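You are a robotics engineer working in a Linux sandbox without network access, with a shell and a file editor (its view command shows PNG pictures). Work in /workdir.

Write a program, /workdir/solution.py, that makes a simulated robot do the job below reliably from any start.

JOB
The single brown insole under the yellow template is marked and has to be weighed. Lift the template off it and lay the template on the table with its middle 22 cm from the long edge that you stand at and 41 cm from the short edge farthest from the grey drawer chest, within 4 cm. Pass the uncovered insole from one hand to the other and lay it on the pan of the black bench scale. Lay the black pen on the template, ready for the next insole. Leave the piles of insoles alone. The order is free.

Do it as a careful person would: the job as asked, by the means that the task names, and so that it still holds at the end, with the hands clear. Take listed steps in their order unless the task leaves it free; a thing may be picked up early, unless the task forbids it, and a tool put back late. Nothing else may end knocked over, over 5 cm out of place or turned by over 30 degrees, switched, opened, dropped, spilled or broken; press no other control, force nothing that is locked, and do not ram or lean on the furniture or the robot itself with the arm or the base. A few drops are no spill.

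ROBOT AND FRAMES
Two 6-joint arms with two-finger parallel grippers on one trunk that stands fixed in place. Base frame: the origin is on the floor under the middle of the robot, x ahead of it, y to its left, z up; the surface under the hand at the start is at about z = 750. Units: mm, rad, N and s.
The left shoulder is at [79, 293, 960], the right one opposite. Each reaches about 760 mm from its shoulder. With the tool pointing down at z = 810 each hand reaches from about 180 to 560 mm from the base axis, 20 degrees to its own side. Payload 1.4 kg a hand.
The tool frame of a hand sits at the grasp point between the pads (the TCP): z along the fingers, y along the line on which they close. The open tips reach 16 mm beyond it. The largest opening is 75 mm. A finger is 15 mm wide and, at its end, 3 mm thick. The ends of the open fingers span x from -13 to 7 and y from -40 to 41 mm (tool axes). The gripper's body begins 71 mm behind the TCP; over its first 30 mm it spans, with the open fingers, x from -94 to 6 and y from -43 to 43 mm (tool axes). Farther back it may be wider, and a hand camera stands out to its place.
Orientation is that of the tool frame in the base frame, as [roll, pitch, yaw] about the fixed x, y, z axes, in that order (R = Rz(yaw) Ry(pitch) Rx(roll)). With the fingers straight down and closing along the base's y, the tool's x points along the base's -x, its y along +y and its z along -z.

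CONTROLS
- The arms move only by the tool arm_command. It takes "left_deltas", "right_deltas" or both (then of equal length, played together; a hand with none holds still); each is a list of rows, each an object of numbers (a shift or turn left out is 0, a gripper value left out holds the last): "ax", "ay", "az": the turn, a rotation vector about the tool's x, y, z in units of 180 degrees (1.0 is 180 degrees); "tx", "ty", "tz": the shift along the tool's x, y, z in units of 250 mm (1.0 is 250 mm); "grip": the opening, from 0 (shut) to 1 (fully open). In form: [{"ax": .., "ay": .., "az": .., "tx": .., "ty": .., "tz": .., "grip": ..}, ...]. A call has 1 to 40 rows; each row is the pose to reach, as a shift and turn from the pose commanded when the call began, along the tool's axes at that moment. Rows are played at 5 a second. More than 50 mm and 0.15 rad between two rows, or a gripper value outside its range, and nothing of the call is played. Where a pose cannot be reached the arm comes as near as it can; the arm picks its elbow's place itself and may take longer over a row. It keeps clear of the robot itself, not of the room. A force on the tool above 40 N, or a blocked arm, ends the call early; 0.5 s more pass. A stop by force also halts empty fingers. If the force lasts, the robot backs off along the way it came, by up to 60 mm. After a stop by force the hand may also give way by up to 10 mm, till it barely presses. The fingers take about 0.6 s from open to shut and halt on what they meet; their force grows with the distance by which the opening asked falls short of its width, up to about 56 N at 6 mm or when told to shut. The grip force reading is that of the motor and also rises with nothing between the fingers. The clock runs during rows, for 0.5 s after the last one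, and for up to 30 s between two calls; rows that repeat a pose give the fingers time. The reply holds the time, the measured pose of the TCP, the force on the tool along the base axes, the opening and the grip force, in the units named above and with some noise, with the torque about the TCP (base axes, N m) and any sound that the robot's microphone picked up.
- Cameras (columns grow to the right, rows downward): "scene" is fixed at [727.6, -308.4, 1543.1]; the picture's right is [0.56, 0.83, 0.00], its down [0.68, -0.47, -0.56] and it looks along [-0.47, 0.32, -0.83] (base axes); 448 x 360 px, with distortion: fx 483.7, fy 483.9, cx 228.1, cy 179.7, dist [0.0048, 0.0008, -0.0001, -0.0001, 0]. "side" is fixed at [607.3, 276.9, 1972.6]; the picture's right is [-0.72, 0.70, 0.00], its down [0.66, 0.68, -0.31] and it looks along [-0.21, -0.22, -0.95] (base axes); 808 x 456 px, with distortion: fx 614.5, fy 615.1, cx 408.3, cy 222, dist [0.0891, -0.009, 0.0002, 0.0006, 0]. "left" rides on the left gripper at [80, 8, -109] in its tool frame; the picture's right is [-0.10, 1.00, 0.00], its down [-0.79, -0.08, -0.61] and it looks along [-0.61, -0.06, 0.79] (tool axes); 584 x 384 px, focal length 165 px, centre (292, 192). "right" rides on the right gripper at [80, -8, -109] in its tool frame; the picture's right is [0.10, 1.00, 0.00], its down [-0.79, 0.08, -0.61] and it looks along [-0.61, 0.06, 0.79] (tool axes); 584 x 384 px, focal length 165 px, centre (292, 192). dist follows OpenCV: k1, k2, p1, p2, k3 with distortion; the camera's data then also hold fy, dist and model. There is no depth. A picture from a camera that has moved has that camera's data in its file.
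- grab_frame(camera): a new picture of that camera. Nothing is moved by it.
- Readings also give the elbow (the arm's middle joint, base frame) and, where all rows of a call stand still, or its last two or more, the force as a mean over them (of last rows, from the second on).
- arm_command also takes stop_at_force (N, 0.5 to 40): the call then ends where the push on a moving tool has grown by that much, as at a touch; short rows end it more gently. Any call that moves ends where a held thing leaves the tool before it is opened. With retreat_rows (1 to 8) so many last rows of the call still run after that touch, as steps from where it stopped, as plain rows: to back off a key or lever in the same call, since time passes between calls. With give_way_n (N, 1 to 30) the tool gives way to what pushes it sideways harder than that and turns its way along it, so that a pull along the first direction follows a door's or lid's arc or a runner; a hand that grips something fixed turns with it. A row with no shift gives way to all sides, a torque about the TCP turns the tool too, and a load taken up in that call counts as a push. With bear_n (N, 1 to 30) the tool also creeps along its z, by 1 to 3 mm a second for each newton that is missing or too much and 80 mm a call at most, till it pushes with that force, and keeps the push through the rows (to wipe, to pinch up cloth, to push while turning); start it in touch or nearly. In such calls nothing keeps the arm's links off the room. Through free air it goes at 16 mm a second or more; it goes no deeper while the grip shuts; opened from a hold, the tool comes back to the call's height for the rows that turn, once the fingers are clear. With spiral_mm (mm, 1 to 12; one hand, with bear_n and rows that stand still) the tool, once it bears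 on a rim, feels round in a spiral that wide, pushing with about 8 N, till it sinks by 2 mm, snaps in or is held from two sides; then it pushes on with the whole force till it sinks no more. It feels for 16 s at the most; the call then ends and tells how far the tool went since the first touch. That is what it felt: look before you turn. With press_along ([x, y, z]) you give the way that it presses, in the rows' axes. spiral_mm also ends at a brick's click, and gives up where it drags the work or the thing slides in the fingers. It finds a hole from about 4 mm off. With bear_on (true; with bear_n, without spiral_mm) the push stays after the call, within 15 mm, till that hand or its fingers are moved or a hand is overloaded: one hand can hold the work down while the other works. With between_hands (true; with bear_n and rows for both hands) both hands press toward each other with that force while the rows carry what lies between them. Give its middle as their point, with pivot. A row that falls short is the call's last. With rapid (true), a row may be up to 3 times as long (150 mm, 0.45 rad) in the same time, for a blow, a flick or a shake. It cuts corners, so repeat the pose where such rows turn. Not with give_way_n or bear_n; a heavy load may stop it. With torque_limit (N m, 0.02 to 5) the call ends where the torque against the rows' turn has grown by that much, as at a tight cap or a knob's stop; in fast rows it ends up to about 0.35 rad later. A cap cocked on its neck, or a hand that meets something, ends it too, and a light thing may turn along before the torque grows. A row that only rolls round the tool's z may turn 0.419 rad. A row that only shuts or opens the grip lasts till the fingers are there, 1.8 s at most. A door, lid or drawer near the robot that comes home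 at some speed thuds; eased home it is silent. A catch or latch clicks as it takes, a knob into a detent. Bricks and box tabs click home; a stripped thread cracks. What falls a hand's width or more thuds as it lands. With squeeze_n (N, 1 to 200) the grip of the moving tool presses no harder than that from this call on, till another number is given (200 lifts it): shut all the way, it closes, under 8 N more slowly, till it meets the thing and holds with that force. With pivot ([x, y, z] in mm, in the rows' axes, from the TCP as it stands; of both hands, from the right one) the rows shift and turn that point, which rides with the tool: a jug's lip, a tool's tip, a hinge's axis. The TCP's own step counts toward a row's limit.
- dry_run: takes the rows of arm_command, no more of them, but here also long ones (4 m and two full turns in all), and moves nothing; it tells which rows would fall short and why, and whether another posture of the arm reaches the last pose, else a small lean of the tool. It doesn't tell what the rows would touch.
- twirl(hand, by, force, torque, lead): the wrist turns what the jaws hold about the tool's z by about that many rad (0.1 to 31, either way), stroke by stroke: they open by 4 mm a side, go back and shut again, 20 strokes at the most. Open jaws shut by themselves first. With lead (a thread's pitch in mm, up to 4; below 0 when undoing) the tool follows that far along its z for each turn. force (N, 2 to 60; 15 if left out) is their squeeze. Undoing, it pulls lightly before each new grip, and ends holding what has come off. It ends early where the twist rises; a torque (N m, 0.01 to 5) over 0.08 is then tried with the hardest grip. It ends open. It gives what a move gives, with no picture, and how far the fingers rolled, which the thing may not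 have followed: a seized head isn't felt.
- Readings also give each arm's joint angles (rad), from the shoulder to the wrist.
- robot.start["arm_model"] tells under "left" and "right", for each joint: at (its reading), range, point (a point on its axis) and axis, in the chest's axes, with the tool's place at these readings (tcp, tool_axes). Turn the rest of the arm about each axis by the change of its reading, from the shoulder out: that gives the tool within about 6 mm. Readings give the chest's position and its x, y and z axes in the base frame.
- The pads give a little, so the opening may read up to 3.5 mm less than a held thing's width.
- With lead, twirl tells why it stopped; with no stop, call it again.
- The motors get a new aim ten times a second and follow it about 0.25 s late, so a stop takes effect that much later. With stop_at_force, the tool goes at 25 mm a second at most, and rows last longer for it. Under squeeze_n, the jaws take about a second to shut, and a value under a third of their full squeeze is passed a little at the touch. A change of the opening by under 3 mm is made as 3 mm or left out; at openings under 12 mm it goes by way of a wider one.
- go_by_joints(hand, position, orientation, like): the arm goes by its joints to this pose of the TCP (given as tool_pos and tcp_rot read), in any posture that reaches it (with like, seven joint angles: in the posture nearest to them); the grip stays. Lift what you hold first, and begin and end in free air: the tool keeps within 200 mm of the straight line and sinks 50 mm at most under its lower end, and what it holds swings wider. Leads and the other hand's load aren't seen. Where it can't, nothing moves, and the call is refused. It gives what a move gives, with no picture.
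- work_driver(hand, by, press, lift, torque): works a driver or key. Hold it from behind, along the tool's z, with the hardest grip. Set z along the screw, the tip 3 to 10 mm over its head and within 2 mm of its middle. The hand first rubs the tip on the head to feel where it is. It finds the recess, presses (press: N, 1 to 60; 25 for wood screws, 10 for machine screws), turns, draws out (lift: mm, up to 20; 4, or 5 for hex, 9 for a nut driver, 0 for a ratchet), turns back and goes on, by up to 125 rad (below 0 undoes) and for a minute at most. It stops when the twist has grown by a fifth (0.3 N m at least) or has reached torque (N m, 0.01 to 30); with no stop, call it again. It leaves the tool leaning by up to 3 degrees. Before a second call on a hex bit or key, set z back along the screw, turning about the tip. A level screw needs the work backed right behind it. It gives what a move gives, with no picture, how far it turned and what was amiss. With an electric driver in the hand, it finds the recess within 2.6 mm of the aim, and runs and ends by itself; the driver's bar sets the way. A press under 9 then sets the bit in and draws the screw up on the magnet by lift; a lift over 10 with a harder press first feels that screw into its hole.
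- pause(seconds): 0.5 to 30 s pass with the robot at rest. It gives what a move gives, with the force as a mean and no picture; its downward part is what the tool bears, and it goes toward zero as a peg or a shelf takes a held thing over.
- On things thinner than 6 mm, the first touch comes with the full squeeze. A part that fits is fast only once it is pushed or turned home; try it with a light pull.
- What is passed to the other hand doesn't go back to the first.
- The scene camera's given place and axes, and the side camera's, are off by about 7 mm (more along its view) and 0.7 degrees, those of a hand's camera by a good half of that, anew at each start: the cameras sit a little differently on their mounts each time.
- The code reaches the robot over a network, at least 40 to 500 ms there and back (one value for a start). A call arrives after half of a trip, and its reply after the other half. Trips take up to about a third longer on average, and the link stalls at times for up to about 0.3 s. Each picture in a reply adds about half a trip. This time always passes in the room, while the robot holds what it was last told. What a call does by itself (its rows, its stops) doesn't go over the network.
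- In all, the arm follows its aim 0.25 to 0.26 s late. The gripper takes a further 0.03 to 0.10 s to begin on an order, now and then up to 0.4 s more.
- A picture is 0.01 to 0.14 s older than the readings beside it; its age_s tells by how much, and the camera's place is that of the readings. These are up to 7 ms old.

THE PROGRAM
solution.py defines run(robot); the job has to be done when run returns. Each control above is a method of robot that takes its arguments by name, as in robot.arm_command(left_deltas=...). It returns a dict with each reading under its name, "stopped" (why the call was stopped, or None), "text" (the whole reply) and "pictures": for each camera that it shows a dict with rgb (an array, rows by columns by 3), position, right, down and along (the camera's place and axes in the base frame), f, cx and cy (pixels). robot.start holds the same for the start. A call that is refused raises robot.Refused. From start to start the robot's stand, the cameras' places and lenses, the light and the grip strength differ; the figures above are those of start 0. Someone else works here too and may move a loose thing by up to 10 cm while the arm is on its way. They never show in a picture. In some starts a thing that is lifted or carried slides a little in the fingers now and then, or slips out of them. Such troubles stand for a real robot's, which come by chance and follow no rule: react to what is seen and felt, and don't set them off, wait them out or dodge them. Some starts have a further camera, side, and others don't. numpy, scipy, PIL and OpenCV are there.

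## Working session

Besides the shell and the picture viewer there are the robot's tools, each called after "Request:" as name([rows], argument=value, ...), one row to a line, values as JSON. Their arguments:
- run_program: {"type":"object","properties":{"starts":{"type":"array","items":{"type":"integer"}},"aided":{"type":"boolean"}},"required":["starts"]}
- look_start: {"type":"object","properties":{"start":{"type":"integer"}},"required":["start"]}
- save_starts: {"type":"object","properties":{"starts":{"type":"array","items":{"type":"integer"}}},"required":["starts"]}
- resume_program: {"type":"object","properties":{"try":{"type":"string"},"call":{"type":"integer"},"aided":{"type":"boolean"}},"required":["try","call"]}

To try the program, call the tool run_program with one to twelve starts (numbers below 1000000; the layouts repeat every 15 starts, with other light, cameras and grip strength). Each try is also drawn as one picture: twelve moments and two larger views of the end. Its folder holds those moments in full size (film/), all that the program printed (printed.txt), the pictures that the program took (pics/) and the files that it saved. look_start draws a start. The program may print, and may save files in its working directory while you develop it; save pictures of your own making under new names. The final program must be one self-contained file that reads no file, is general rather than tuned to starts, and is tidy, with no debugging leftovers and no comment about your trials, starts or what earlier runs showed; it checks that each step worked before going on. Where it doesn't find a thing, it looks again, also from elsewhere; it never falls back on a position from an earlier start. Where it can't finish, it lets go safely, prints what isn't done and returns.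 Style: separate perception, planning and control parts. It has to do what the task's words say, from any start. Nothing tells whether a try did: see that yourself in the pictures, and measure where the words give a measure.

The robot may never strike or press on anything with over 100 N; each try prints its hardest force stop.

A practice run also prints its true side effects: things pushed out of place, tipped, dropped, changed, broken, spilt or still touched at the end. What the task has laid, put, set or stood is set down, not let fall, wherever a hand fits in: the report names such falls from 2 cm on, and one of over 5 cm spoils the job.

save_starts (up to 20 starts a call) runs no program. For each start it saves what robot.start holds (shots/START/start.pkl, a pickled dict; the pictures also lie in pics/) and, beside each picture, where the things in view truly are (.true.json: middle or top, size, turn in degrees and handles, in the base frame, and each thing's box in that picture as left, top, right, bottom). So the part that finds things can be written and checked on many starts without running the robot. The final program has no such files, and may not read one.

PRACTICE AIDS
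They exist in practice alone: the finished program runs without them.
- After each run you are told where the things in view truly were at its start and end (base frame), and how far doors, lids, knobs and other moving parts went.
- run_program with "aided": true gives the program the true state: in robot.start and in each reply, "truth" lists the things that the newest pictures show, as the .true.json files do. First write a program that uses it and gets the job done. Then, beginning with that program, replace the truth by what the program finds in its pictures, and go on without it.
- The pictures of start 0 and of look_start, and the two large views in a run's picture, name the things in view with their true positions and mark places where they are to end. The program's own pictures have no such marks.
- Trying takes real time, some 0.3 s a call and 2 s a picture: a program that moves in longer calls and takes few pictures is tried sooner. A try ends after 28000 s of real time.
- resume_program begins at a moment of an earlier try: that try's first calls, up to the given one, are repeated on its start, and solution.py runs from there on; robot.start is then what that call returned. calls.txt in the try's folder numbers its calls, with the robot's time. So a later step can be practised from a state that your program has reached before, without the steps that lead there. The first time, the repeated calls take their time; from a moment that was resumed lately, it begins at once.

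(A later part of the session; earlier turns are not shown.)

View /workdir/dev/out/t.png

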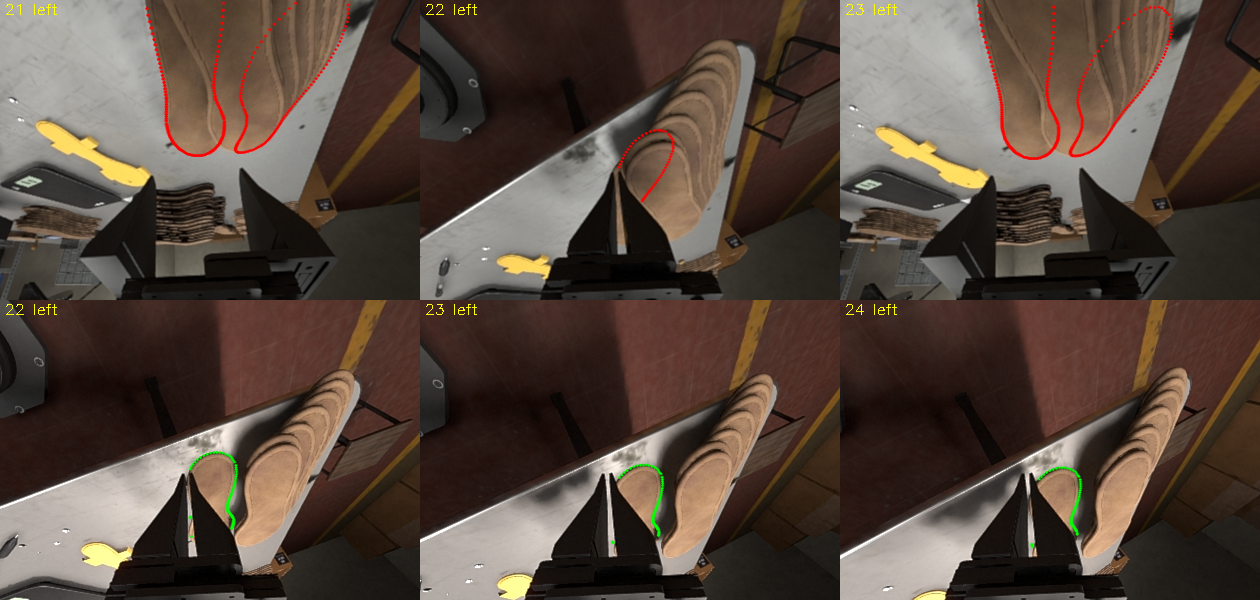

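```bash
cd /workdir/dev/src; wc -l *.py; cat a_head.py b_perc.py
```

```text
   85 a_head.py
  508 b_perc.py
   10 build.py
  193 c_plan.py
  176 d_ctrl.py
  396 e_job.py
    5 ed.py
   10 x_slide.py
   29 x_under.py
   45 z_dbg.py
 1457 total
"""Uncover the marked insole, pass it from hand to hand onto the scale, and lay the pen on the template.

Lengths are in mm. A pose is a 4 x 4 matrix, in the base frame unless said otherwise. Headings,
yaws and tilts are in degrees, rotation vectors in rad.
"""
from copy import copy
from dataclasses import dataclass, replace
from itertools import chain, product
from typing import Callable

import cv2
import numpy as np
from numpy.linalg import inv, norm
from scipy.spatial.transform import Rotation

TABLE_Z = 750.0
FROM_LONG_EDGE = 220.0      # where the template's middle belongs
FROM_SHORT_EDGE = 410.0
PAN_Z = TABLE_Z + 18.0
PAN_OFFSET = 18.0           # from the scale's middle to the pan's, away from the display


class Setback(Exception):
    """A step did not work; it may be tried again."""


class OutOfReach(Setback):
    """No arm gets to the pose."""


# ======================================================================================
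# Geometry
# ======================================================================================

def rot(vector):
    return cv2.Rodrigues(np.asarray(vector, float))[0]


def rotvec(matrix):
    return Rotation.from_matrix(matrix).as_rotvec()


def pose(position=(0, 0, 0), rotation=np.eye(3)):
    result = np.eye(4)
    result[:3, :3], result[:3, 3] = rotation, position
    return result


def flat_pose(xy, z, yaw):
    return pose([xy[0], xy[1], z], rot([0, 0, np.radians(yaw)]))


def raised(frame, height):
    return pose([0, 0, height]) @ frame


def apply(frame, points):
    return np.asarray(points) @ frame[:3, :3].T + frame[:3, 3]


def direction(yaw):
    return np.array([np.cos(np.radians(yaw)), np.sin(np.radians(yaw))])


def bearing(vector):
    return np.degrees(np.arctan2(vector[1], vector[0]))


def yaw_of(frame):
    return bearing(frame[:2, 0])


def levelled(frame):
    return flat_pose(frame[:2, 3], frame[2, 3], yaw_of(frame))


def angle_between(one, other):
    return np.degrees(norm(rotvec(one[:3, :3] @ other[:3, :3].T)))


def apart(one, other):
    """Horizontal distance between two poses."""
    return norm(one[:2, 3] - other[:2, 3])


# ======================================================================================
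# Perception: pictures and colours
# ======================================================================================

def sample(image, pixels):
    pixels = pixels.astype(np.float32)
    return cv2.remap(image, pixels[..., 0], pixels[..., 1], cv2.INTER_LINEAR,
                     borderMode=cv2.BORDER_REPLICATE)


def white_balanced(rgb):
    """The picture without its colour cast, taking the steel table for grey."""
    rgb = rgb.astype(np.float32)
    high, low = rgb.max(-1), rgb.min(-1)
    grey = (low > 80) & (high < 250) & (high - low < 0.17 * high)
    if grey.sum() < 500:
        return rgb
    cast = np.median(rgb[grey] / rgb[grey].mean(-1, keepdims=True), axis=0)
    return np.where(low[..., None] > 250, rgb, rgb / cast).astype(np.float32)


class View:
    """A picture with its camera's pose and lens; `free` marks the pixels that show the room."""

    def __init__(self, picture):
        self.rgb = white_balanced(picture["rgb"])
        axes = np.array([picture["right"], picture["down"], picture["along"]]).T
        self.camera = pose(picture["position"], Rotation.from_matrix(axes).as_matrix())
        self.focal = np.array([picture["f"], picture.get("fy", picture["f"])])
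        self.centre = np.array([picture["cx"], picture["cy"]]) - 0.5
        self.radial = picture.get("dist", (0.0, 0.0))[:2]
        self.free = np.zeros(self.rgb.shape[:2], np.float32)
        self.free[3:-3, 3:-3] = 1

    def within(self, frame):
        """The same view, with `frame` in the place of the base frame."""
        other = copy(self)
        other.camera = inv(frame) @ self.camera
        return other

    def project(self, points, frame=np.eye(4)):
        """Pixels of points given in `frame`; those behind the camera fall outside the picture."""
        local = apply(inv(self.camera) @ frame, points)
        ray = local[..., :2] / np.maximum(local[..., 2:], 1e-3)
        square = np.minimum((ray * ray).sum(-1, keepdims=True), 1.5)
        ray = ray * (1 + self.radial[0] * square + self.radial[1] * square ** 2)
        return np.clip(ray * self.focal + self.centre, -3000, 3000)

    def from_above(self, centre, half, z, step):
        """A square of the plane at height z as seen from above (columns along x, rows along y):
        its colours, which of them are in view, and the points they belong to."""
        offsets = step * np.arange(-int(half / step), int(half / step) + 1)
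        xy = np.stack(np.meshgrid(centre[0] + offsets, centre[1] + offsets), -1)
        pixels = self.project(np.dstack([xy, np.full(xy.shape[:2], z)]))
        return sample(self.rgb, pixels), sample(self.free, pixels) > 0.5, xy


def disc(size):
    return cv2.getStructuringElement(cv2.MORPH_ELLIPSE, (size, size))


def yellowness(rgb):
    r, g, b = np.moveaxis(rgb, -1, 0)
    return np.clip(((g - b) - 0.75 * (r - g)) / (r + g + b + 150) / 0.12, 0, 1.2)


def warmth(rgb):
    return np.clip((rgb[..., 0] - rgb[..., 2]) / (rgb[..., 0] + rgb[..., 2] + 60) / 0.2, 0, 1.2)


def redness(rgb):
    """High on the floor and on cardboard, low on all that lies on the table."""
    red, green = np.moveaxis(cv2.blur(rgb, (3, 3)), -1, 0)[:2]
    return np.clip(((red - green) / (red + green + 10) - 0.135) / 0.05, 0, 1)


def brownness(rgb):
    return warmth(rgb) * np.clip(1.3 - 1.6 * yellowness(rgb), 0, 1)


def brown_patch(rgb):
    return np.minimum(1.6 * brownness(rgb), 1) * (1 - redness(rgb))


def darkness(rgb):
    return -np.log(rgb.max(-1) + 20)


def black_patch(rgb):
    """Colourless and much darker than the table near by."""
    shade = rgb.max(-1)
    near = cv2.blur(cv2.dilate(cv2.medianBlur(shade, 5), disc(15)), (9, 9))
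    return np.clip((0.85 - shade / np.maximum(near, 90)) / 0.4, 0, 1) * (1 - np.minimum(2 * warmth(rgb), 1))


def black_streak(rgb):
    """Thin, dark, and with table or template on both sides."""
    shade = rgb.max(-1)
    level = cv2.morphologyEx(shade, cv2.MORPH_CLOSE, disc(13))
    ground = cv2.medianBlur(np.clip(rgb, 0, 255).astype(np.uint8), 15).astype(np.float32)
    contrast = np.clip((1 - shade / (level + 1)) / 0.5, 0, 1)
    return contrast * np.clip((ground.max(-1) - 55) / 30, 0, 1) * np.clip(1.5 - 3 * brownness(ground), 0, 1)


# ======================================================================================
# Perception: the things' shapes
# ======================================================================================

class Outline:
    """A flat thing, as counter-clockwise rings of corners in its own frame. A corner is
    (x, y, top z, bottom z), with a fifth number where its bottom stands out in y."""

    SPACING = 4.0

    def __init__(self, *rings):
        rings = [np.array([(*corner, 0)[:5] for corner in ring], float) for ring in rings]
        self.tops = [ring[:, :3] for ring in rings]
        self.bottoms = [np.c_[ring[:, 0], ring[:, 1] + ring[:, 4], ring[:, 3]] for ring in rings]
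        self.radius = max(norm(top[:, :2], axis=1).max() for top in self.tops)
        samples = []
        for top, bottom in zip(self.tops, self.bottoms):
            for this in range(len(top)):
                side = top[this] - top[this - 1]
                count = round(norm(side[:2]) / self.SPACING)
                for back in (np.arange(count) + 0.5) / max(count, 1):
                    samples.append((top[this] - back * side,
                                    bottom[this] - back * (bottom[this] - bottom[this - 1]),
                                    side / norm(side)))
        self.upper, self.lower, self.tangent = np.moveaxis(np.array(samples), 1, 0)

    def silhouette(self, view, frame):
        """The rim as the view shows it: points, their pixels, outward normals and weights."""
        eye = apply(inv(frame), view.camera[:3, 3])
        flank_seen = (np.cross(self.tangent, self.upper - self.lower) * (eye - self.upper)).sum(1) > 0
        points = np.where(flank_seen[:, None], self.lower, self.upper)
        pixels = view.project(points, frame)
        along = view.project(points + self.tangent, frame) - pixels
        length = norm(along, axis=1) + 1e-9
        normals = np.c_[-along[:, 1], along[:, 0]] / length[:, None]
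        body = np.zeros(view.free.shape, np.uint8)
        for top, bottom in zip(self.tops, self.bottoms):
            a, b = (np.round(16 * view.project(ring, frame)).astype(np.int32) for ring in (top, bottom))
            cv2.fillPoly(body, [a], 255, shift=4)
            for flank in np.stack([a, np.roll(a, -1, 0), np.roll(b, -1, 0), b], 1):
                cv2.fillConvexPoly(body, flank, 255, shift=4)
        seen = (sample(view.free, pixels[None])[0] > 0.5) & (sample(body, (pixels + 2 * normals)[None])[0] < 128)
        return points[seen], pixels[seen], normals[seen], np.minimum(length[seen] * self.SPACING / 3, 1)

    def kernel(self, yaw, step, band, solid, width):
        """A filter that weighs the inside (all of it if solid, else a band) against a band outside."""
        half = int((self.radius + band) / step) + 2
        mask = np.zeros((2 * half + 1, 2 * half + 1), np.uint8)
        for top in self.tops:
            corners = apply(flat_pose((0, 0), 0, yaw), top * [1, width, 1])[:, :2] / step + half
            cv2.fillPoly(mask, [np.round(16 * corners).astype(np.int32)], 1, shift=4)
        brush = disc(2 * round(band / step) + 1)
        inside = mask if solid else mask - cv2.erode(mask, brush)
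        outside = cv2.dilate(mask, brush) - mask
        return (inside / inside.sum() - outside / outside.sum()).astype(np.float32)


def rounded_rectangle(length, width, radius):
    return [(*(np.sign(direction(45 + quarter)) * [length / 2 - radius, width / 2 - radius]
               + radius * direction(quarter + part)), 0, 0)
            for quarter in (0, 90, 180, 270) for part in (0, 30, 60, 90)]


def rod(*sections):
    """The ring of a round bar along x, from its (x, radius) sections."""
    def half(sections, sign):
        x, radius = sections[-1]
        return [(x, sign * radius, 0.1, -0.1) for x, radius in sections] + [(x, 0, radius, -radius)]

    return half(sections, -1) + half(sections[::-1], 1)


@dataclass(frozen=True, eq=False)
class Thing:
    name: str
    outline: Outline
    rest: float                 # height of its origin over what it lies on
    patch: Callable             # 1 on the thing and 0 round it, in a view from above
    rim: Callable               # falls off at its rim, in any picture
    band: float = 10.0
    solid: bool = True
    slender: bool = False       # too thin for a picture to tell how it leans
    least_match: float = 0.4    # of a search, to be worth a closer look
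    least_fit: float = 0.7      # of a fit, to be believed


# The template and the insole have their x from heel to toe, the pen from tip to button.
TEMPLATE = Thing("template", Outline([
@@TPL@@
]), rest=8.0, patch=lambda rgb: np.minimum(1.5 * yellowness(rgb), 1), rim=yellowness)

INSOLE = Thing("insole", Outline([
@@INS@@
]), rest=6.0, patch=brown_patch, rim=brownness, least_fit=0.65)

UNCOVERED = replace(INSOLE, rim=warmth)     # the insole's rim while the template lies on it
HELD_INSOLE = replace(INSOLE, least_match=0.3, least_fit=0.55)     # squashed, and partly hidden
INSOLE_UNDER_TEMPLATE = pose([6, 7, -4])
TEMPLATE_ON_INSOLE = pose([0, 0, 9], rot([np.radians(2.5), 0, 0]))      # over the table
TEMPLATE_ON_TABLE = 6.0

PEN = Thing("pen", Outline(     # its black parts: cone and grip, core, button
    rod((-71.5, 1.3), (-56, 4.5), (-50, 5), (-22, 5)), rod((30, 3), (55.5, 3)), rod((64, 4.3), (74, 4.3)),
), rest=5.0, patch=black_streak, rim=darkness, band=8.0, slender=True, least_match=0.3, least_fit=0.55)

SCALE = Thing("scale", Outline(rounded_rectangle(220, 170, 20)), rest=PAN_Z - TABLE_Z,
              patch=black_patch, rim=darkness, solid=False, least_match=0.25, least_fit=0.45)
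DISPLAY = [(x, y, 0) for x in range(-90, -64, 4) for y in range(-26, 27, 4)]    # on the scale


# ======================================================================================
# Perception: finding and fitting
# ======================================================================================

WIDE_REACHES = (16, 12, 10, 8, 6, 4, 3, 2, 2)   # pixels within which a fit seeks edges, round by round
GOOD_FIT = 0.6                                  # of a thing whose place is roughly known


@dataclass
class Sighting:
    pose: np.ndarray
    quality: float              # 0 to 1
    width: float = 1.0          # under 1 where a grip squashes the thing


def search(view, thing, centre, radius, z, width=1.0):
    """The level poses at height z, within radius of centre, that match the picture; best first."""
    step = 2.0
    colours, seen, xy = view.from_above(centre, radius + thing.outline.radius + 2 * thing.band, z, step)
    evidence = ((thing.patch(colours) - 0.5 * (not thing.slender)) * seen).astype(np.float32)
    scores, yaws = 0.0, 0
    for yaw in range(0, 180, 3):
        kernel = thing.outline.kernel(yaw, step, thing.band, thing.solid, width)
        for turn, turned_kernel in ((0, kernel), (180, kernel[::-1, ::-1].copy())):
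            match = cv2.matchTemplate(evidence, turned_kernel, cv2.TM_CCORR)
            scores, yaws = np.maximum(scores, match), np.where(match > scores, yaw + turn, yaws)
    border = len(kernel) // 2
    xy = xy[border:-border, border:-border]
    scores[norm(xy - centre, axis=2) > radius] = 0
    found = []
    while len(found) < 3 and scores.max() > thing.least_match:
        peak = np.unravel_index(scores.argmax(), scores.shape)
        found.append(Sighting(flat_pose(xy[peak], z, yaws[peak]), scores[peak], width))
        scores[norm(xy - xy[peak], axis=2) < 50] = 0
    return found


def find_steps(feature, pixels, normals, reach):
    """How far along each normal the feature falls off most, and by how much."""
    offsets = np.arange(-reach - 2, reach + 2.01, 0.5)
    profiles = sample(feature, pixels[:, None] + offsets[None, :, None] * normals[:, None])
    step_filter = np.array([0.5, 1, 1, 0.6, 0, -0.6, -1, -1, -0.5]) / 3.1
    fall = np.lib.stride_tricks.sliding_window_view(profiles, 9, axis=1) @ step_filter
    offsets = offsets[4:-4]
    peak = np.clip(np.argmax(fall * (1 - 0.3 * (offsets / reach) ** 2), 1), 1, len(offsets) - 2)
    before, top, after = (fall[np.arange(len(fall)), peak + k] for k in (-1, 0, 1))
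    between = np.clip(0.5 * (before - after) / np.minimum(before - 2 * top + after, -1e-6), -1, 1)
    return offsets[peak] + 0.5 * between, top


def adjust(misfit, values, spread, weights, softness):
    """One robust least-squares step on `values`, which are expected within `spread` of zero."""
    now = misfit(values)
    slopes = np.array([(misfit(values + 1e-3 * nudge) - now) / 1e-3 for nudge in np.diag(spread)]).T
    weights = weights / (softness ** 2 + now ** 2)
    normal = slopes.T @ (slopes * weights[:, None]) + np.eye(len(values))
    return values - spread * np.linalg.solve(normal, slopes.T @ (weights * now) + values / spread)


def nudged(frame, values):
    return pose(frame[:3, 3] + values[:3], rot(values[3:6]) @ frame[:3, :3])


def fit(view, thing, guess, width=1.0, reaches=(14, 10, 6, 4, 3, 2, 2)):
    """The full pose near `guess` that lays the thing's rim on the edges in the picture."""
    feature = thing.rim(view.rgb)
    lean = 0.03 if thing.slender else 0.15
    spread = np.array([50, 50, 20, lean, lean, 0.5, 0.02 if width < 1 else 1e-4])
    values = np.zeros(7)

    def frame(v):
        return nudged(guess, v) @ np.diag([1, width + v[6], 1, 1])

    for reach in reaches:
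        points, pixels, normals, weights = thing.outline.silhouette(view, frame(values))
        if len(points) < 12:
            return Sighting(guess, 0.0, width)
        grain = np.maximum(0.7 * view.focal[0] / norm(apply(frame(values), points) - view.camera[:3, 3], axis=1), 1)
        offsets, falls = find_steps(feature, pixels, normals * grain[:, None], reach)
        edges, clear = pixels + normals * (grain * offsets)[:, None], falls > 0.25

        def misfit(v):
            return ((view.project(points, frame(v)) - edges) * normals).sum(1) / grain

        for _ in range(4):
            values = adjust(misfit, values, spread, weights * clear, max(0.6, reach / 3))
    agreed = clear & (abs(misfit(values)) < 1.2)
    quality = weights @ agreed / max(weights.sum(), 0.2 * len(thing.outline.upper))
    return Sighting(nudged(guess, values), quality, width + values[6])


def identify(view, thing, expected, z, known=None, radius=160.0, width=1.0):
    """The thing in a hand's view, at about height z and near its expected pose, or None.
    Where it is `known` to have been last, it may be half hidden."""
    guesses = [match.pose for match in search(view, thing, expected[:2, 3], radius, z, width)]
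    too_high = 45 if thing.slender else 24      # the top of a pile is higher than that
    half_hidden = None
    for guess in guesses + [expected]:
        found = fit(view, thing, guess, width, WIDE_REACHES)
        if not -30 < found.pose[2, 3] - z < too_high:
            continue
        if found.quality > thing.least_fit:
            return found
        if found.quality > 0.47 and known is not None and apart(found.pose, known) < 20:
            half_hidden = half_hidden or found
    return half_hidden


def level_by(view, template):
    """Turn a hand's view about its camera until the table under the sighted template lies level,
    and return the height at which the table then lies."""
    grounds = [template @ pose([0, 0, -TEMPLATE_ON_TABLE])]
    insole = fit(view, UNCOVERED, template @ INSOLE_UNDER_TEMPLATE)
    if insole.quality > GOOD_FIT:
        grounds = [template @ inv(TEMPLATE_ON_INSOLE), insole.pose @ pose([0, 0, -INSOLE.rest])]
    eye, up = view.camera[:3, 3], np.mean([ground[:3, 2] for ground in grounds], axis=0)
    turn = pose(eye) @ pose(rotation=rot(np.cross(up, [0, 0, 1]))) @ pose(-eye)
    view.camera = turn @ view.camera
    return np.mean([(turn @ ground)[2, 3] for ground in grounds])


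def pan_of(view, scale):
    """The pan's pose, with its x pointing away from the scale's pale green display."""
    def green(frame):
        return np.mean(sample(view.rgb, view.project(DISPLAY, frame)[None])[0] @ [-0.5, 1, -0.5])

    ends = (scale, scale @ flat_pose((0, 0), 0, 180))
    return levelled(max(ends, key=green) @ pose([PAN_OFFSET, 0, 0]))


def share_taken(view, taken, points, frame):
    """How many of these points, given in `frame`, the view shows in front of a marked pixel."""
    return sample(taken * view.free, view.project(points, frame)[None]).mean()


def fuller_side(plus, minus):
    """+1 or -1 for the side whose room is clearly more taken than the other's, else 0."""
    return np.sign(plus - minus) if max(plus, minus) > max(0.1, 2 * min(plus, minus)) else 0


def cramped_finger(view, tool, opening):
    """The side, along the tool's y, where a finger has no room beside the insole: at its tip for
    the template or the scale, higher up for a pile."""
    low = (black_patch(view.rgb) > 0.6) | (yellowness(view.rgb) > 0.6)
    high = brown_patch(view.rgb) > 0.5

    def share(taken, side, lowest, highest):
        flank = np.array([(6 - rise * across, side * (opening / 2 + 8 + 0.29 * rise), 16 - rise)
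                          for rise in range(0, 61, 3) for across in np.linspace(0, 1, 6)])
        heights = apply(tool, flank)[:, 2] - apply(tool, flank[0])[2]
        return share_taken(view, taken, flank[(lowest <= heights) & (heights <= highest)], tool)

    return fuller_side(*(max(share(low, side, -1, 12), share(high, side, 30, 44)) for side in (1, -1)))


def overhung_side(view, insole):
    """The side, along the insole's y, where a leaning pile reaches to it or over it."""
    piles = brown_patch(view.rgb) > 0.5
    lanes = ([(x, 52 * side, 30) for x in range(-100, 101, 5)] for side in (1, -1))
    return fuller_side(*(share_taken(view, piles, lane, insole) for lane in lanes))


# ======================================================================================
# Perception: the table's edges
# ======================================================================================

@dataclass
class Edge:
    normal: np.ndarray          # points onto the table
    point: np.ndarray           # middle of the stretch that was seen
    length: float

    def depth(self, xy):
        """How far inside the edge a point lies."""
        return (np.asarray(xy) - self.point) @ self.normal


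def table_rim(view, z=TABLE_Z):
    """Points where the steel top ends against the floor, with their inward directions."""
    colours, seen, xy = view.from_above((450, 100), 650, z, 2.0)
    smooth = cv2.blur(colours, (3, 3))
    outside = cv2.morphologyEx(((redness(colours) > 0.5) & seen).astype(np.uint8), cv2.MORPH_OPEN, disc(3))
    grey = (smooth.min(-1) > 60) & (warmth(smooth) < 0.35) & seen
    top = cv2.morphologyEx(grey.astype(np.uint8), cv2.MORPH_OPEN, disc(3))
    rim = (top > cv2.erode(top, disc(3))) & (cv2.dilate(outside, disc(11)) > 0)
    slope = cv2.GaussianBlur(top.astype(np.float32), (0, 0), 3)
    inward = np.dstack(np.gradient(slope)[::-1])[rim]
    return xy[rim], inward / (norm(inward, axis=1, keepdims=True) + 1e-9)


def straight_edge(points, inward, yaws):
    """The longest straight stretch of rim whose inward direction has one of these yaws."""
    best = np.zeros((0, 2)), None
    for normal in map(direction, yaws):
        facing = points[inward @ normal > 0.9]
        if len(facing) > len(best[0]):
            depth = np.sort(facing @ normal)
            start = depth[np.argmax(np.searchsorted(depth, depth + 5) - np.arange(len(depth)))]
            on_line = facing[abs(facing @ normal - start - 2.5) <= 2.5]
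            if len(on_line) > len(best[0]):
                best = on_line, normal
    on_line, rough = best
    if len(on_line) < 25:
        return None
    normal = np.linalg.svd(on_line - on_line.mean(0), full_matrices=False)[2][1]
    return Edge(normal * np.sign(normal @ rough), on_line.mean(0), 2.0 * len(on_line) / abs(rough).max())


def long_edge(rim):
    """The edge that the robot stands at."""
    edge = straight_edge(*rim, np.arange(-80, 81, 1.0))
    return edge if edge and edge.length > 150 and -450 < edge.depth((0, 0)) < 0 else None


def short_edge(rim, front, inner):
    """The edge at the robot's left, beyond the point `inner`; the drawer chest stands at the
    table's other end."""
    points, inward = rim
    yaw = bearing(front.normal) - 90
    plausible = (front.depth(points) > 15) & ((inner - points) @ direction(yaw) > 60)
    edge = straight_edge(points[plausible], inward[plausible], yaw + np.arange(-6, 6.1, 1.0))
    return edge if edge and edge.length > 90 else None


# ======================================================================================
# Perception: the hand cameras
# ======================================================================================

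# A finger's outline as its camera sees it, in the tool frame, with y from the finger's pad.
FINGER = np.array([(-31.3, 0.6, -17.5), (-5.1, -0.2, 13.9), (6.4, 0.7, 15.4), (4.8, 2.8, 18.6),
                   (5.5, 7.7, -11.5), (6.6, 21.1, -46.3)])
FINGER_SAMPLES = (12, 3, 1, 6, 12)
FINGER_ROOT = np.array([(6, 35, -71), (-60, 0, -60)])
GRIPPER_BODY = np.array(list(product((-94, 6), (-52, 52), (-66, -130))), float)


def nominal_mount(side):
    """The pose of a hand's camera in its tool frame, as the robot reckons with it."""
    sign = 1 if side == "left" else -1
    axes = [[-0.0975 * sign, -0.7869, -0.6093], [0.9952, -0.0771 * sign, -0.0596 * sign],
            [0, -0.6122, 0.7907]]
    return pose([80.2, 7.85 * sign, -109.2], Rotation.from_matrix(axes).as_matrix())


def both_fingers(corners, opening):
    return [(corners + [0, opening / 2, 0]) * [1, sign, 1] for sign in (1, -1)]


def mask_gripper(view, tool, opening):
    """Take the pixels that the hand itself covers out of the view."""
    parts = both_fingers(np.vstack([FINGER, FINGER_ROOT]), opening) + [GRIPPER_BODY]
    covered = np.zeros(view.free.shape, np.uint8)
    for part in parts:
        pixels = np.round(view.project(part, tool)).astype(np.int32)
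        cv2.fillPoly(covered, [cv2.convexHull(pixels) if part is GRIPPER_BODY else pixels], 1)
    view.free[cv2.dilate(covered, disc(5)) > 0] = 0


def fit_mount(view, nominal, opening):
    """Where the camera really sits on the hand, from the fingers' outline in its picture."""
    points, tangents = [], []
    for sign, corners in zip((1, -1), both_fingers(FINGER, opening)):
        for a, b, count in zip(corners, corners[1:], FINGER_SAMPLES):
            points += [a + (b - a) * (k + 0.5) / count for k in range(count)]
            tangents += [sign * (b - a) / norm(b - a)] * count
    points, tangents = np.array(points), np.array(tangents)

    def outline(values):
        tool = view.camera @ inv(nudged(nominal, values))
        pixels = view.project(points, tool)
        along = view.project(points + 0.3 * tangents, tool) - pixels
        return pixels, np.c_[along[:, 1], -along[:, 0]] / norm(along, axis=1, keepdims=True)

    feature = darkness(view.rgb)
    smooth = cv2.GaussianBlur(feature, (0, 0), 1)
    shifts = np.array(list(product(range(-14, 15), repeat=2)), float)[:, None]
    mm_per_pixel = norm(nominal[:3, 3]) / view.focal[0]
    trials = []
    for forward in range(-15, 16, 3):
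        pixels, normals = outline(np.r_[nominal[:3, 2] * forward, 0, 0, 0])
        falls = sample(smooth, pixels - 1.5 * normals + shifts) - sample(smooth, pixels + 1.5 * normals + shifts)
        scores = np.clip(falls, -0.1, 0.3).mean(1)
        trials.append((scores.max(), *(-mm_per_pixel * shifts[scores.argmax(), 0]), forward))
    values = np.r_[nominal[:3, :3] @ max(trials)[1:], 0, 0, 0]
    spread = np.array([5, 5, 5, 0.003, 0.003, 0.003])
    for reach in (4, 3, 2, 2):
        pixels, normals = outline(values)
        offsets, falls = find_steps(feature, pixels, normals, reach)
        edges = pixels + normals * offsets[:, None]
        values = adjust(lambda v: ((outline(v)[0] - edges) * normals).sum(1), values, spread,
                        2.5 * (falls > 0.15), 0.7)
    return Sighting(nudged(nominal, values), np.mean((abs(offsets) < 0.8) & (falls > 0.15)))
```

```bash
cd /workdir/dev/src; cat c_plan.py d_ctrl.py
```

```text
# ======================================================================================
# Planning
# ======================================================================================

TIP = np.array([6.0, 0.0, 16.0])    # the fingers' lowest corner when they lean, in the tool frame
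CARRY = 38.0                        # how high things are carried over the table
EASY = 0.2                          # rad from the joints' limits that count as easy reach


def tool_pose(tip, heading, tilt):
    """Fingertips at `tip`, leaning forward by `tilt` along `heading`, the camera behind them."""
    axes = rot([0, 0, np.radians(heading)]) @ rot([0, -np.radians(tilt), 0]) @ np.diag([-1.0, 1, -1])
    return pose(np.asarray(tip, float) - axes @ TIP, axes)


class Kinematics:
    """One arm's chain of joints, to tell beforehand how well it reaches a pose."""

    ELBOW, NEARLY_STRAIGHT = 2, 0.25

    def __init__(self, start, side):
        model = start["arm_model"][side]
        moving = [k for k, (low, high) in enumerate(model["range"]) if high > low]
        chest = pose(start["chest position"], np.array(start["chest axes"]).T)
        self.home = np.array(model["at"])[moving]
        self.low, self.high = np.array(model["range"])[moving].T
        self.points = apply(chest, np.array(model["point"])[moving])
        axes = np.array(model["axis"])[moving] @ chest[:3, :3].T
        self.axes = axes / norm(axes, axis=1, keepdims=True)
        self.tool = chest @ pose(model["tcp"], Rotation.from_matrix(np.array(model["tool_axes"]).T).as_matrix())

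    def forward(self, angles):
        """The tool's pose and its Jacobian."""
        links, points, axes = np.eye(4), [], []
        for axis, point, angle in zip(self.axes, self.points, angles - self.home):
            points.append(apply(links, point))
            axes.append(links[:3, :3] @ axis)
            turn = rot(axis * angle)
            links = links @ pose(point - turn @ point, turn)
        tool = links @ self.tool
        return tool, np.hstack([np.cross(axes, tool[:3, 3] - points), axes]).T

    def margin(self, target):
        """The joints' least distance from their limits at this pose; -1 if it is out of reach."""
        angles, scale = self.home, np.array([1, 1, 1, 200, 200, 200.0])
        for _ in range(40):
            tool, jacobian = self.forward(angles)
            error = np.r_[target[:3, 3] - tool[:3, 3], rotvec(target[:3, :3] @ tool[:3, :3].T)] * scale
            if norm(error) < 0.5:
                room = np.minimum(angles - self.low, self.high - angles)
                room[self.ELBOW] -= self.NEARLY_STRAIGHT
                return room.min()
            jacobian = jacobian * scale[:, None]
            change = np.linalg.solve(jacobian.T @ jacobian + 30 * np.eye(6), jacobian.T @ error)
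            angles = np.clip(angles + change * min(1, 0.4 / abs(change).max()), self.low, self.high)
        return -1.0

    def ease(self, *targets):
        least = np.inf
        for target in targets:
            least = min(least, self.margin(target))
            if least < 0:
                break
        return least


@dataclass(frozen=True)
class Grip:
    """A way to take a thing by its two long sides. Places are those of the fingertips in its frame."""
    x: float
    y: float
    heights: tuple              # from the lowest to the highest that still holds
    slack: float                # how far off to the side the open fingers still clear it
    opening: float
    squeeze: float
    holds: tuple                # openings that mean it is held
    soft_width: float = 0.0     # of a thing that squashes: its width here
    heading: float = 0.0        # 0: the hand comes from the thing's -x end, 180: from the other
    tilt: float = 35.0
    roll: float = 0.0           # about the thing's x

    def at(self, frame, height=0.0, back=0.0):
        tip = pose((self.x - back * direction(self.heading)[0], self.y, height),
                   rot([np.radians(self.roll), 0, 0]))
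        return frame @ tip @ tool_pose((0, 0, 0), self.heading, self.tilt)

    def variants(self, tilts):
        return [replace(self, heading=self.heading + turn, tilt=tilt) for tilt in tilts for turn in (0, 180)]


TEMPLATE_GRIP = Grip(-23, 2, (-10, 5.5), 3.5, opening=44, squeeze=35, holds=(28, 41))
TEMPLATE_END_GRIP = replace(TEMPLATE_GRIP, x=-90, y=1, opening=52, holds=(35, 46))
HEEL_GRIP = Grip(-77, -1.7, (-9, 0), 5, opening=75, squeeze=18, holds=(34, 62), soft_width=63, tilt=42)
WAIST_GRIP = Grip(-25, -4, (-9, 0), 6, opening=75, squeeze=18, holds=(32, 62), soft_width=60, heading=180)
TAKING_GRIP = replace(WAIST_GRIP, x=-2, y=-4.5, heights=(-12, -2), soft_width=64, tilt=42)
PEN_GRIP = Grip(0, 0, (-25, 7), 8, opening=34, squeeze=15, holds=(3, 14))
NARROW_PEN_GRIP = replace(PEN_GRIP, opening=22, slack=5)

# To swing the insole's heel toward +y, the shut fingertips come down on that side, pass behind the
# heel and push it back aslant.
HEEL_PUSH = Grip(-147, 35, (-4.5, 0), 9, opening=4, squeeze=0, holds=(0, 0), roll=-15)
HEEL_PUSH_PATH = ((-147, -23), (-134, -23), (-104, 32))


def first_easy(options, ease, enough=EASY):
    """The first option that is easily reached, else the one that is reached best."""
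    best, best_ease = None, 0.0
    for option in options:
        value = ease(*option)
        if value >= enough:
            return option
        if value > best_ease:
            best, best_ease = option, value
    if best is None:
        raise OutOfReach("it is out of reach")
    return best


def plan_move(arms, grips, source, targets=None):
    """An arm, a grip and one of the targets, such that the arm can pick and lay the thing."""
    source = levelled(source)

    def ease(arm, grip, target):
        return arm.kinematics.ease(grip.at(source), grip.at(target), grip.at(source, 60), grip.at(target, 60))

    return first_easy(product(arms, grips, targets or [source]), ease)


def plan_lay(arm, grip, targets):
    return first_easy(product(targets),
                      lambda target: arm.kinematics.ease(grip.at(target), grip.at(target, 60)))[0]


def plan_lookout(arms, xy, headings, back=30.0, z=TABLE_Z + 125):
    """An arm, and a pose from which its camera sees the table round xy, ahead of the fingers' way."""
    poses = [tool_pose((*(xy - (back + more) * direction(heading)), z), heading, tilt)
             for heading in headings for more in (0, 40, 100) for tilt in (20, 30, 40)]
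    return first_easy(product(arms, poses), lambda arm, lookout: arm.kinematics.ease(lookout))


def plan_handover(giver, taker, goal, z):
    """Where the insole changes hands: low over the table near its edge, where the taking hand
    could also pick it up, and with the giving hand's camera clear of the pile at the left."""
    def spot(shift, turn):
        forward, sideways = direction(turn)
        xy = apply(goal, [45 - FROM_LONG_EDGE + 127 * forward, 200 - 220 * sideways - shift, 0])
        return flat_pose(xy, z, yaw_of(goal) - turn)

    def ease(place):
        return min(giver.kinematics.ease(HEEL_GRIP.at(place)),
                   taker.kinematics.ease(TAKING_GRIP.at(place, -45), TAKING_GRIP.at(place, 60, 30)))

    spots = (spot(shift, turn) for shift in range(0, 250, 25) for turn in (45, 55, 35))
    return first_easy(product(spots), ease, enough=0.45)[0]


def agreeing(edges):
    """Of weighted sightings of one edge, the group with the most weight that agrees."""
    groups = [[(other, weight) for other, weight in edges if abs(other.depth(edge.point)) < 35]
              for edge, _ in edges]
    return max(groups, key=weight_of, default=[])


def weight_of(edges):
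    return sum(weight for _, weight in edges)


def template_goal(front, side):
    """The template's middle, from weighted sightings of the long and the short edge."""
    normal = sum(edge.normal * weight for edge, weight in front)
    normal /= norm(normal)
    across = direction(bearing(normal) - 90)
    goal = np.zeros(2)
    for axis, edges, distance in ((normal, front, FROM_LONG_EDGE), (across, side, FROM_SHORT_EDGE)):
        offsets, weights = zip(*((edge.point @ axis, weight) for edge, weight in edges))
        goal += (np.average(offsets, weights=weights) + distance) * axis
    return flat_pose(goal, TABLE_Z + TEMPLATE.rest, bearing(normal))


def turned(frame, turns):
    return [frame @ flat_pose((0, 0), 0, turn) for turn in turns]


def pan_targets(pan):
    """Across the scale by choice, which leaves its display and button free."""
    return turned(raised(pan, INSOLE.rest), (-90, -75, -105, -60, 90, 75, 60, -30, 0, 30, 180, 150, -150))


def pen_targets(template):
    """Along the template by choice."""
    return turned(template @ pose([10, 1, 2 + PEN.rest]), (0, 180, 15, 195))


# ======================================================================================
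# Control
# ======================================================================================

TRAVEL_Z = TABLE_Z + 110.0          # fingertip height at which an empty hand crosses the table
FULL_OPENING = 75.0


class Link:
    """The robot and its latest readings."""

    def __init__(self, robot):
        self.robot, self.readings = robot, robot.start

    def command(self, **arguments):
        try:
            self.readings = self.robot.arm_command(**arguments)
        except self.robot.Refused as refusal:
            raise Setback(f"a move was refused: {refusal}") from None
        return self.readings

    def pause(self, seconds):
        self.readings = self.robot.pause(seconds=seconds)

    def view(self, camera):
        return View(self.robot.grab_frame(camera=camera)["pictures"][camera])


@dataclass
class Load:
    """What a hand holds."""
    thing: Thing
    grip: Grip
    in_hand: np.ndarray         # its pose in the tool frame
    lean: np.ndarray            # how it seemed to lean while it was level: the arm's own error
    haven: np.ndarray           # where to put it down if the step fails
    width: float = 1.0

    def tool_for(self, target):
        return target @ pose(rotation=self.lean) @ inv(self.in_hand)


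class Arm:
    def __init__(self, link, side):
        self.link, self.side = link, side
        self.kinematics = Kinematics(link.readings, side)
        self.mount = Sighting(nominal_mount(side), 0.0)
        self.commanded = self.tool
        self.load = None
        sign = 1 if side == "left" else -1
        self.parking = tool_pose((270, 380 * sign, TABLE_Z + 230), 15 * sign, 0)

    def reading(self, name):
        return self.link.readings[f"{self.side}_{name}"]

    @property
    def tool(self):
        return pose(self.reading("tool_pos"), Rotation.from_euler("xyz", self.reading("tcp_rot")).as_matrix())

    @property
    def tip(self):
        return apply(self.tool, TIP)

    def feels(self, grip):
        """Whether the fingers press on something as wide as this grip expects."""
        return grip.holds[0] < self.reading("opening") < grip.holds[1] and self.reading("grasp_force") > 2

    def check_load(self):
        """Raise a setback if what the hand held is gone."""
        if self.load is None or self.feels(self.load.grip):
            return
        self.link.pause(1.0)
        if not self.feels(self.load.grip):
            lost, self.load = self.load, None
            raise Setback(f"the {lost.thing.name} slipped out of the {self.side} hand")

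    def play(self, target, step=35.0, opening=None, repeat=0, **options):
        """Take the commanded pose straight to the target; return why the call was stopped, if it was."""
        change = inv(self.commanded) @ target
        shift, turn = change[:3, 3], rotvec(change[:3, :3])
        count = int(np.clip(np.ceil(max(norm(shift) / step, norm(turn) / 0.12)), 1, 40 - repeat))
        rows = []
        for share in np.minimum(np.arange(1, count + repeat + 1) / count, 1):
            values = np.r_[shift / 250, turn / np.pi] * share
            rows.append(dict(zip(("tx", "ty", "tz", "ax", "ay", "az"), values.tolist())))
            if opening is not None:
                rows[-1]["grip"] = min(opening / FULL_OPENING, 1.0)
        reply = self.link.command(**{f"{self.side}_deltas": rows}, **options)
        fell_short = norm(self.tool[:3, 3] - target[:3, 3]) > 28 or "out of reach" in reply["text"]
        self.commanded = self.tool if reply["stopped"] or fell_short else target
        return reply["stopped"]

    def move(self, target, **options):
        """Like play, but a stop is a setback, unless it was a false alarm about the load."""
        for _ in range(3):
            stopped = self.play(target, **options)
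            self.check_load()
            if not stopped:
                return
            if "left the tool" not in stopped:
                break
        raise Setback(f"the {self.side} arm was {stopped}")

    def settle(self, target, tolerance=2.0, **options):
        """Go to the target, correcting for the sag and friction of the soft joints."""
        for attempt in range(5):
            tool = self.tool
            offset = self.commanded[:3, 3] - tool[:3, 3]
            twist = rotvec(self.commanded[:3, :3] @ tool[:3, :3].T)
            if attempt == 0 and abs(target[2, 3] - tool[2, 3]) > 30:
                offset, twist = np.zeros(3), np.zeros(3)
            self.move(nudged(target, np.r_[np.clip(offset, -15, 15), np.clip(twist, -0.06, 0.06)]), **options)
            if norm(self.tip - apply(target, TIP)) < tolerance:
                return
        if norm(self.tip - apply(target, TIP)) > 15:
            raise Setback(f"the {self.side} hand does not get to its place")

    def rise(self, height, **options):
        self.move(raised(self.tool, height), **options)

    def travel(self, target, **options):
        """Take an empty hand to a pose, keeping it over the things on the table."""
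        if apart(self.tool, target) > 40 or angle_between(self.tool, target) > 25:
            if self.tip[2] < TRAVEL_Z - 25:
                self.rise(TRAVEL_Z - self.tip[2])
            if angle_between(self.tool, target) > 110:
                self.move(self.parking)     # the short way round may lead past the wrist's limit
            if apply(target, TIP)[2] < TRAVEL_Z - 25:
                self.move(raised(target, TRAVEL_Z - 25 - apply(target, TIP)[2]), **options)
        self.move(target, **options)
        if norm(self.tool[:3, 3] - target[:3, 3]) > 20 or angle_between(self.tool, target) > 6:
            self.settle(target, 10)

    def park(self):
        if apart(self.tool, self.parking) > 20:
            self.travel(self.parking, opening=FULL_OPENING)

    def touch_down(self, depth):
        """Sink in small steps until the hand stays behind its command, at most by `depth`."""
        floor, free_lag = self.tool[2, 3] - depth, 12.0
        for _ in range(int(depth / 2.5) + 12):
            before = self.tool[2, 3]
            self.move(raised(self.commanded, -2.5))
            now = self.tool[2, 3]
            lag = now - self.commanded[2, 3]
            if before - now > 1.5 and lag < 16:
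                free_lag = max(lag, 5.0)
            if lag > free_lag + 4:
                return True
            if now <= floor:
                break
        return False

    def close(self, grip):
        """Shut the fingers where they are; tell whether they hold the thing."""
        for _ in range(3):
            if not self.play(self.commanded, opening=0, repeat=3, squeeze_n=grip.squeeze):
                break
        return self.feels(grip)

    def open(self, opening):
        self.load = None
        self.play(self.commanded, opening=opening, repeat=1)

    def look(self, calibrate=False):
        """A picture from the hand's camera, and the tool's pose at that moment."""
        view = self.link.view(self.side)
        nominal, opening = nominal_mount(self.side), self.reading("opening")
        tool = view.camera @ inv(nominal)
        if calibrate:
            self.mount = max(self.mount, fit_mount(view, nominal, opening), key=lambda mount: mount.quality)
        view.camera = tool @ self.mount.pose
        mask_gripper(view, tool, opening)
        return view, tool
```

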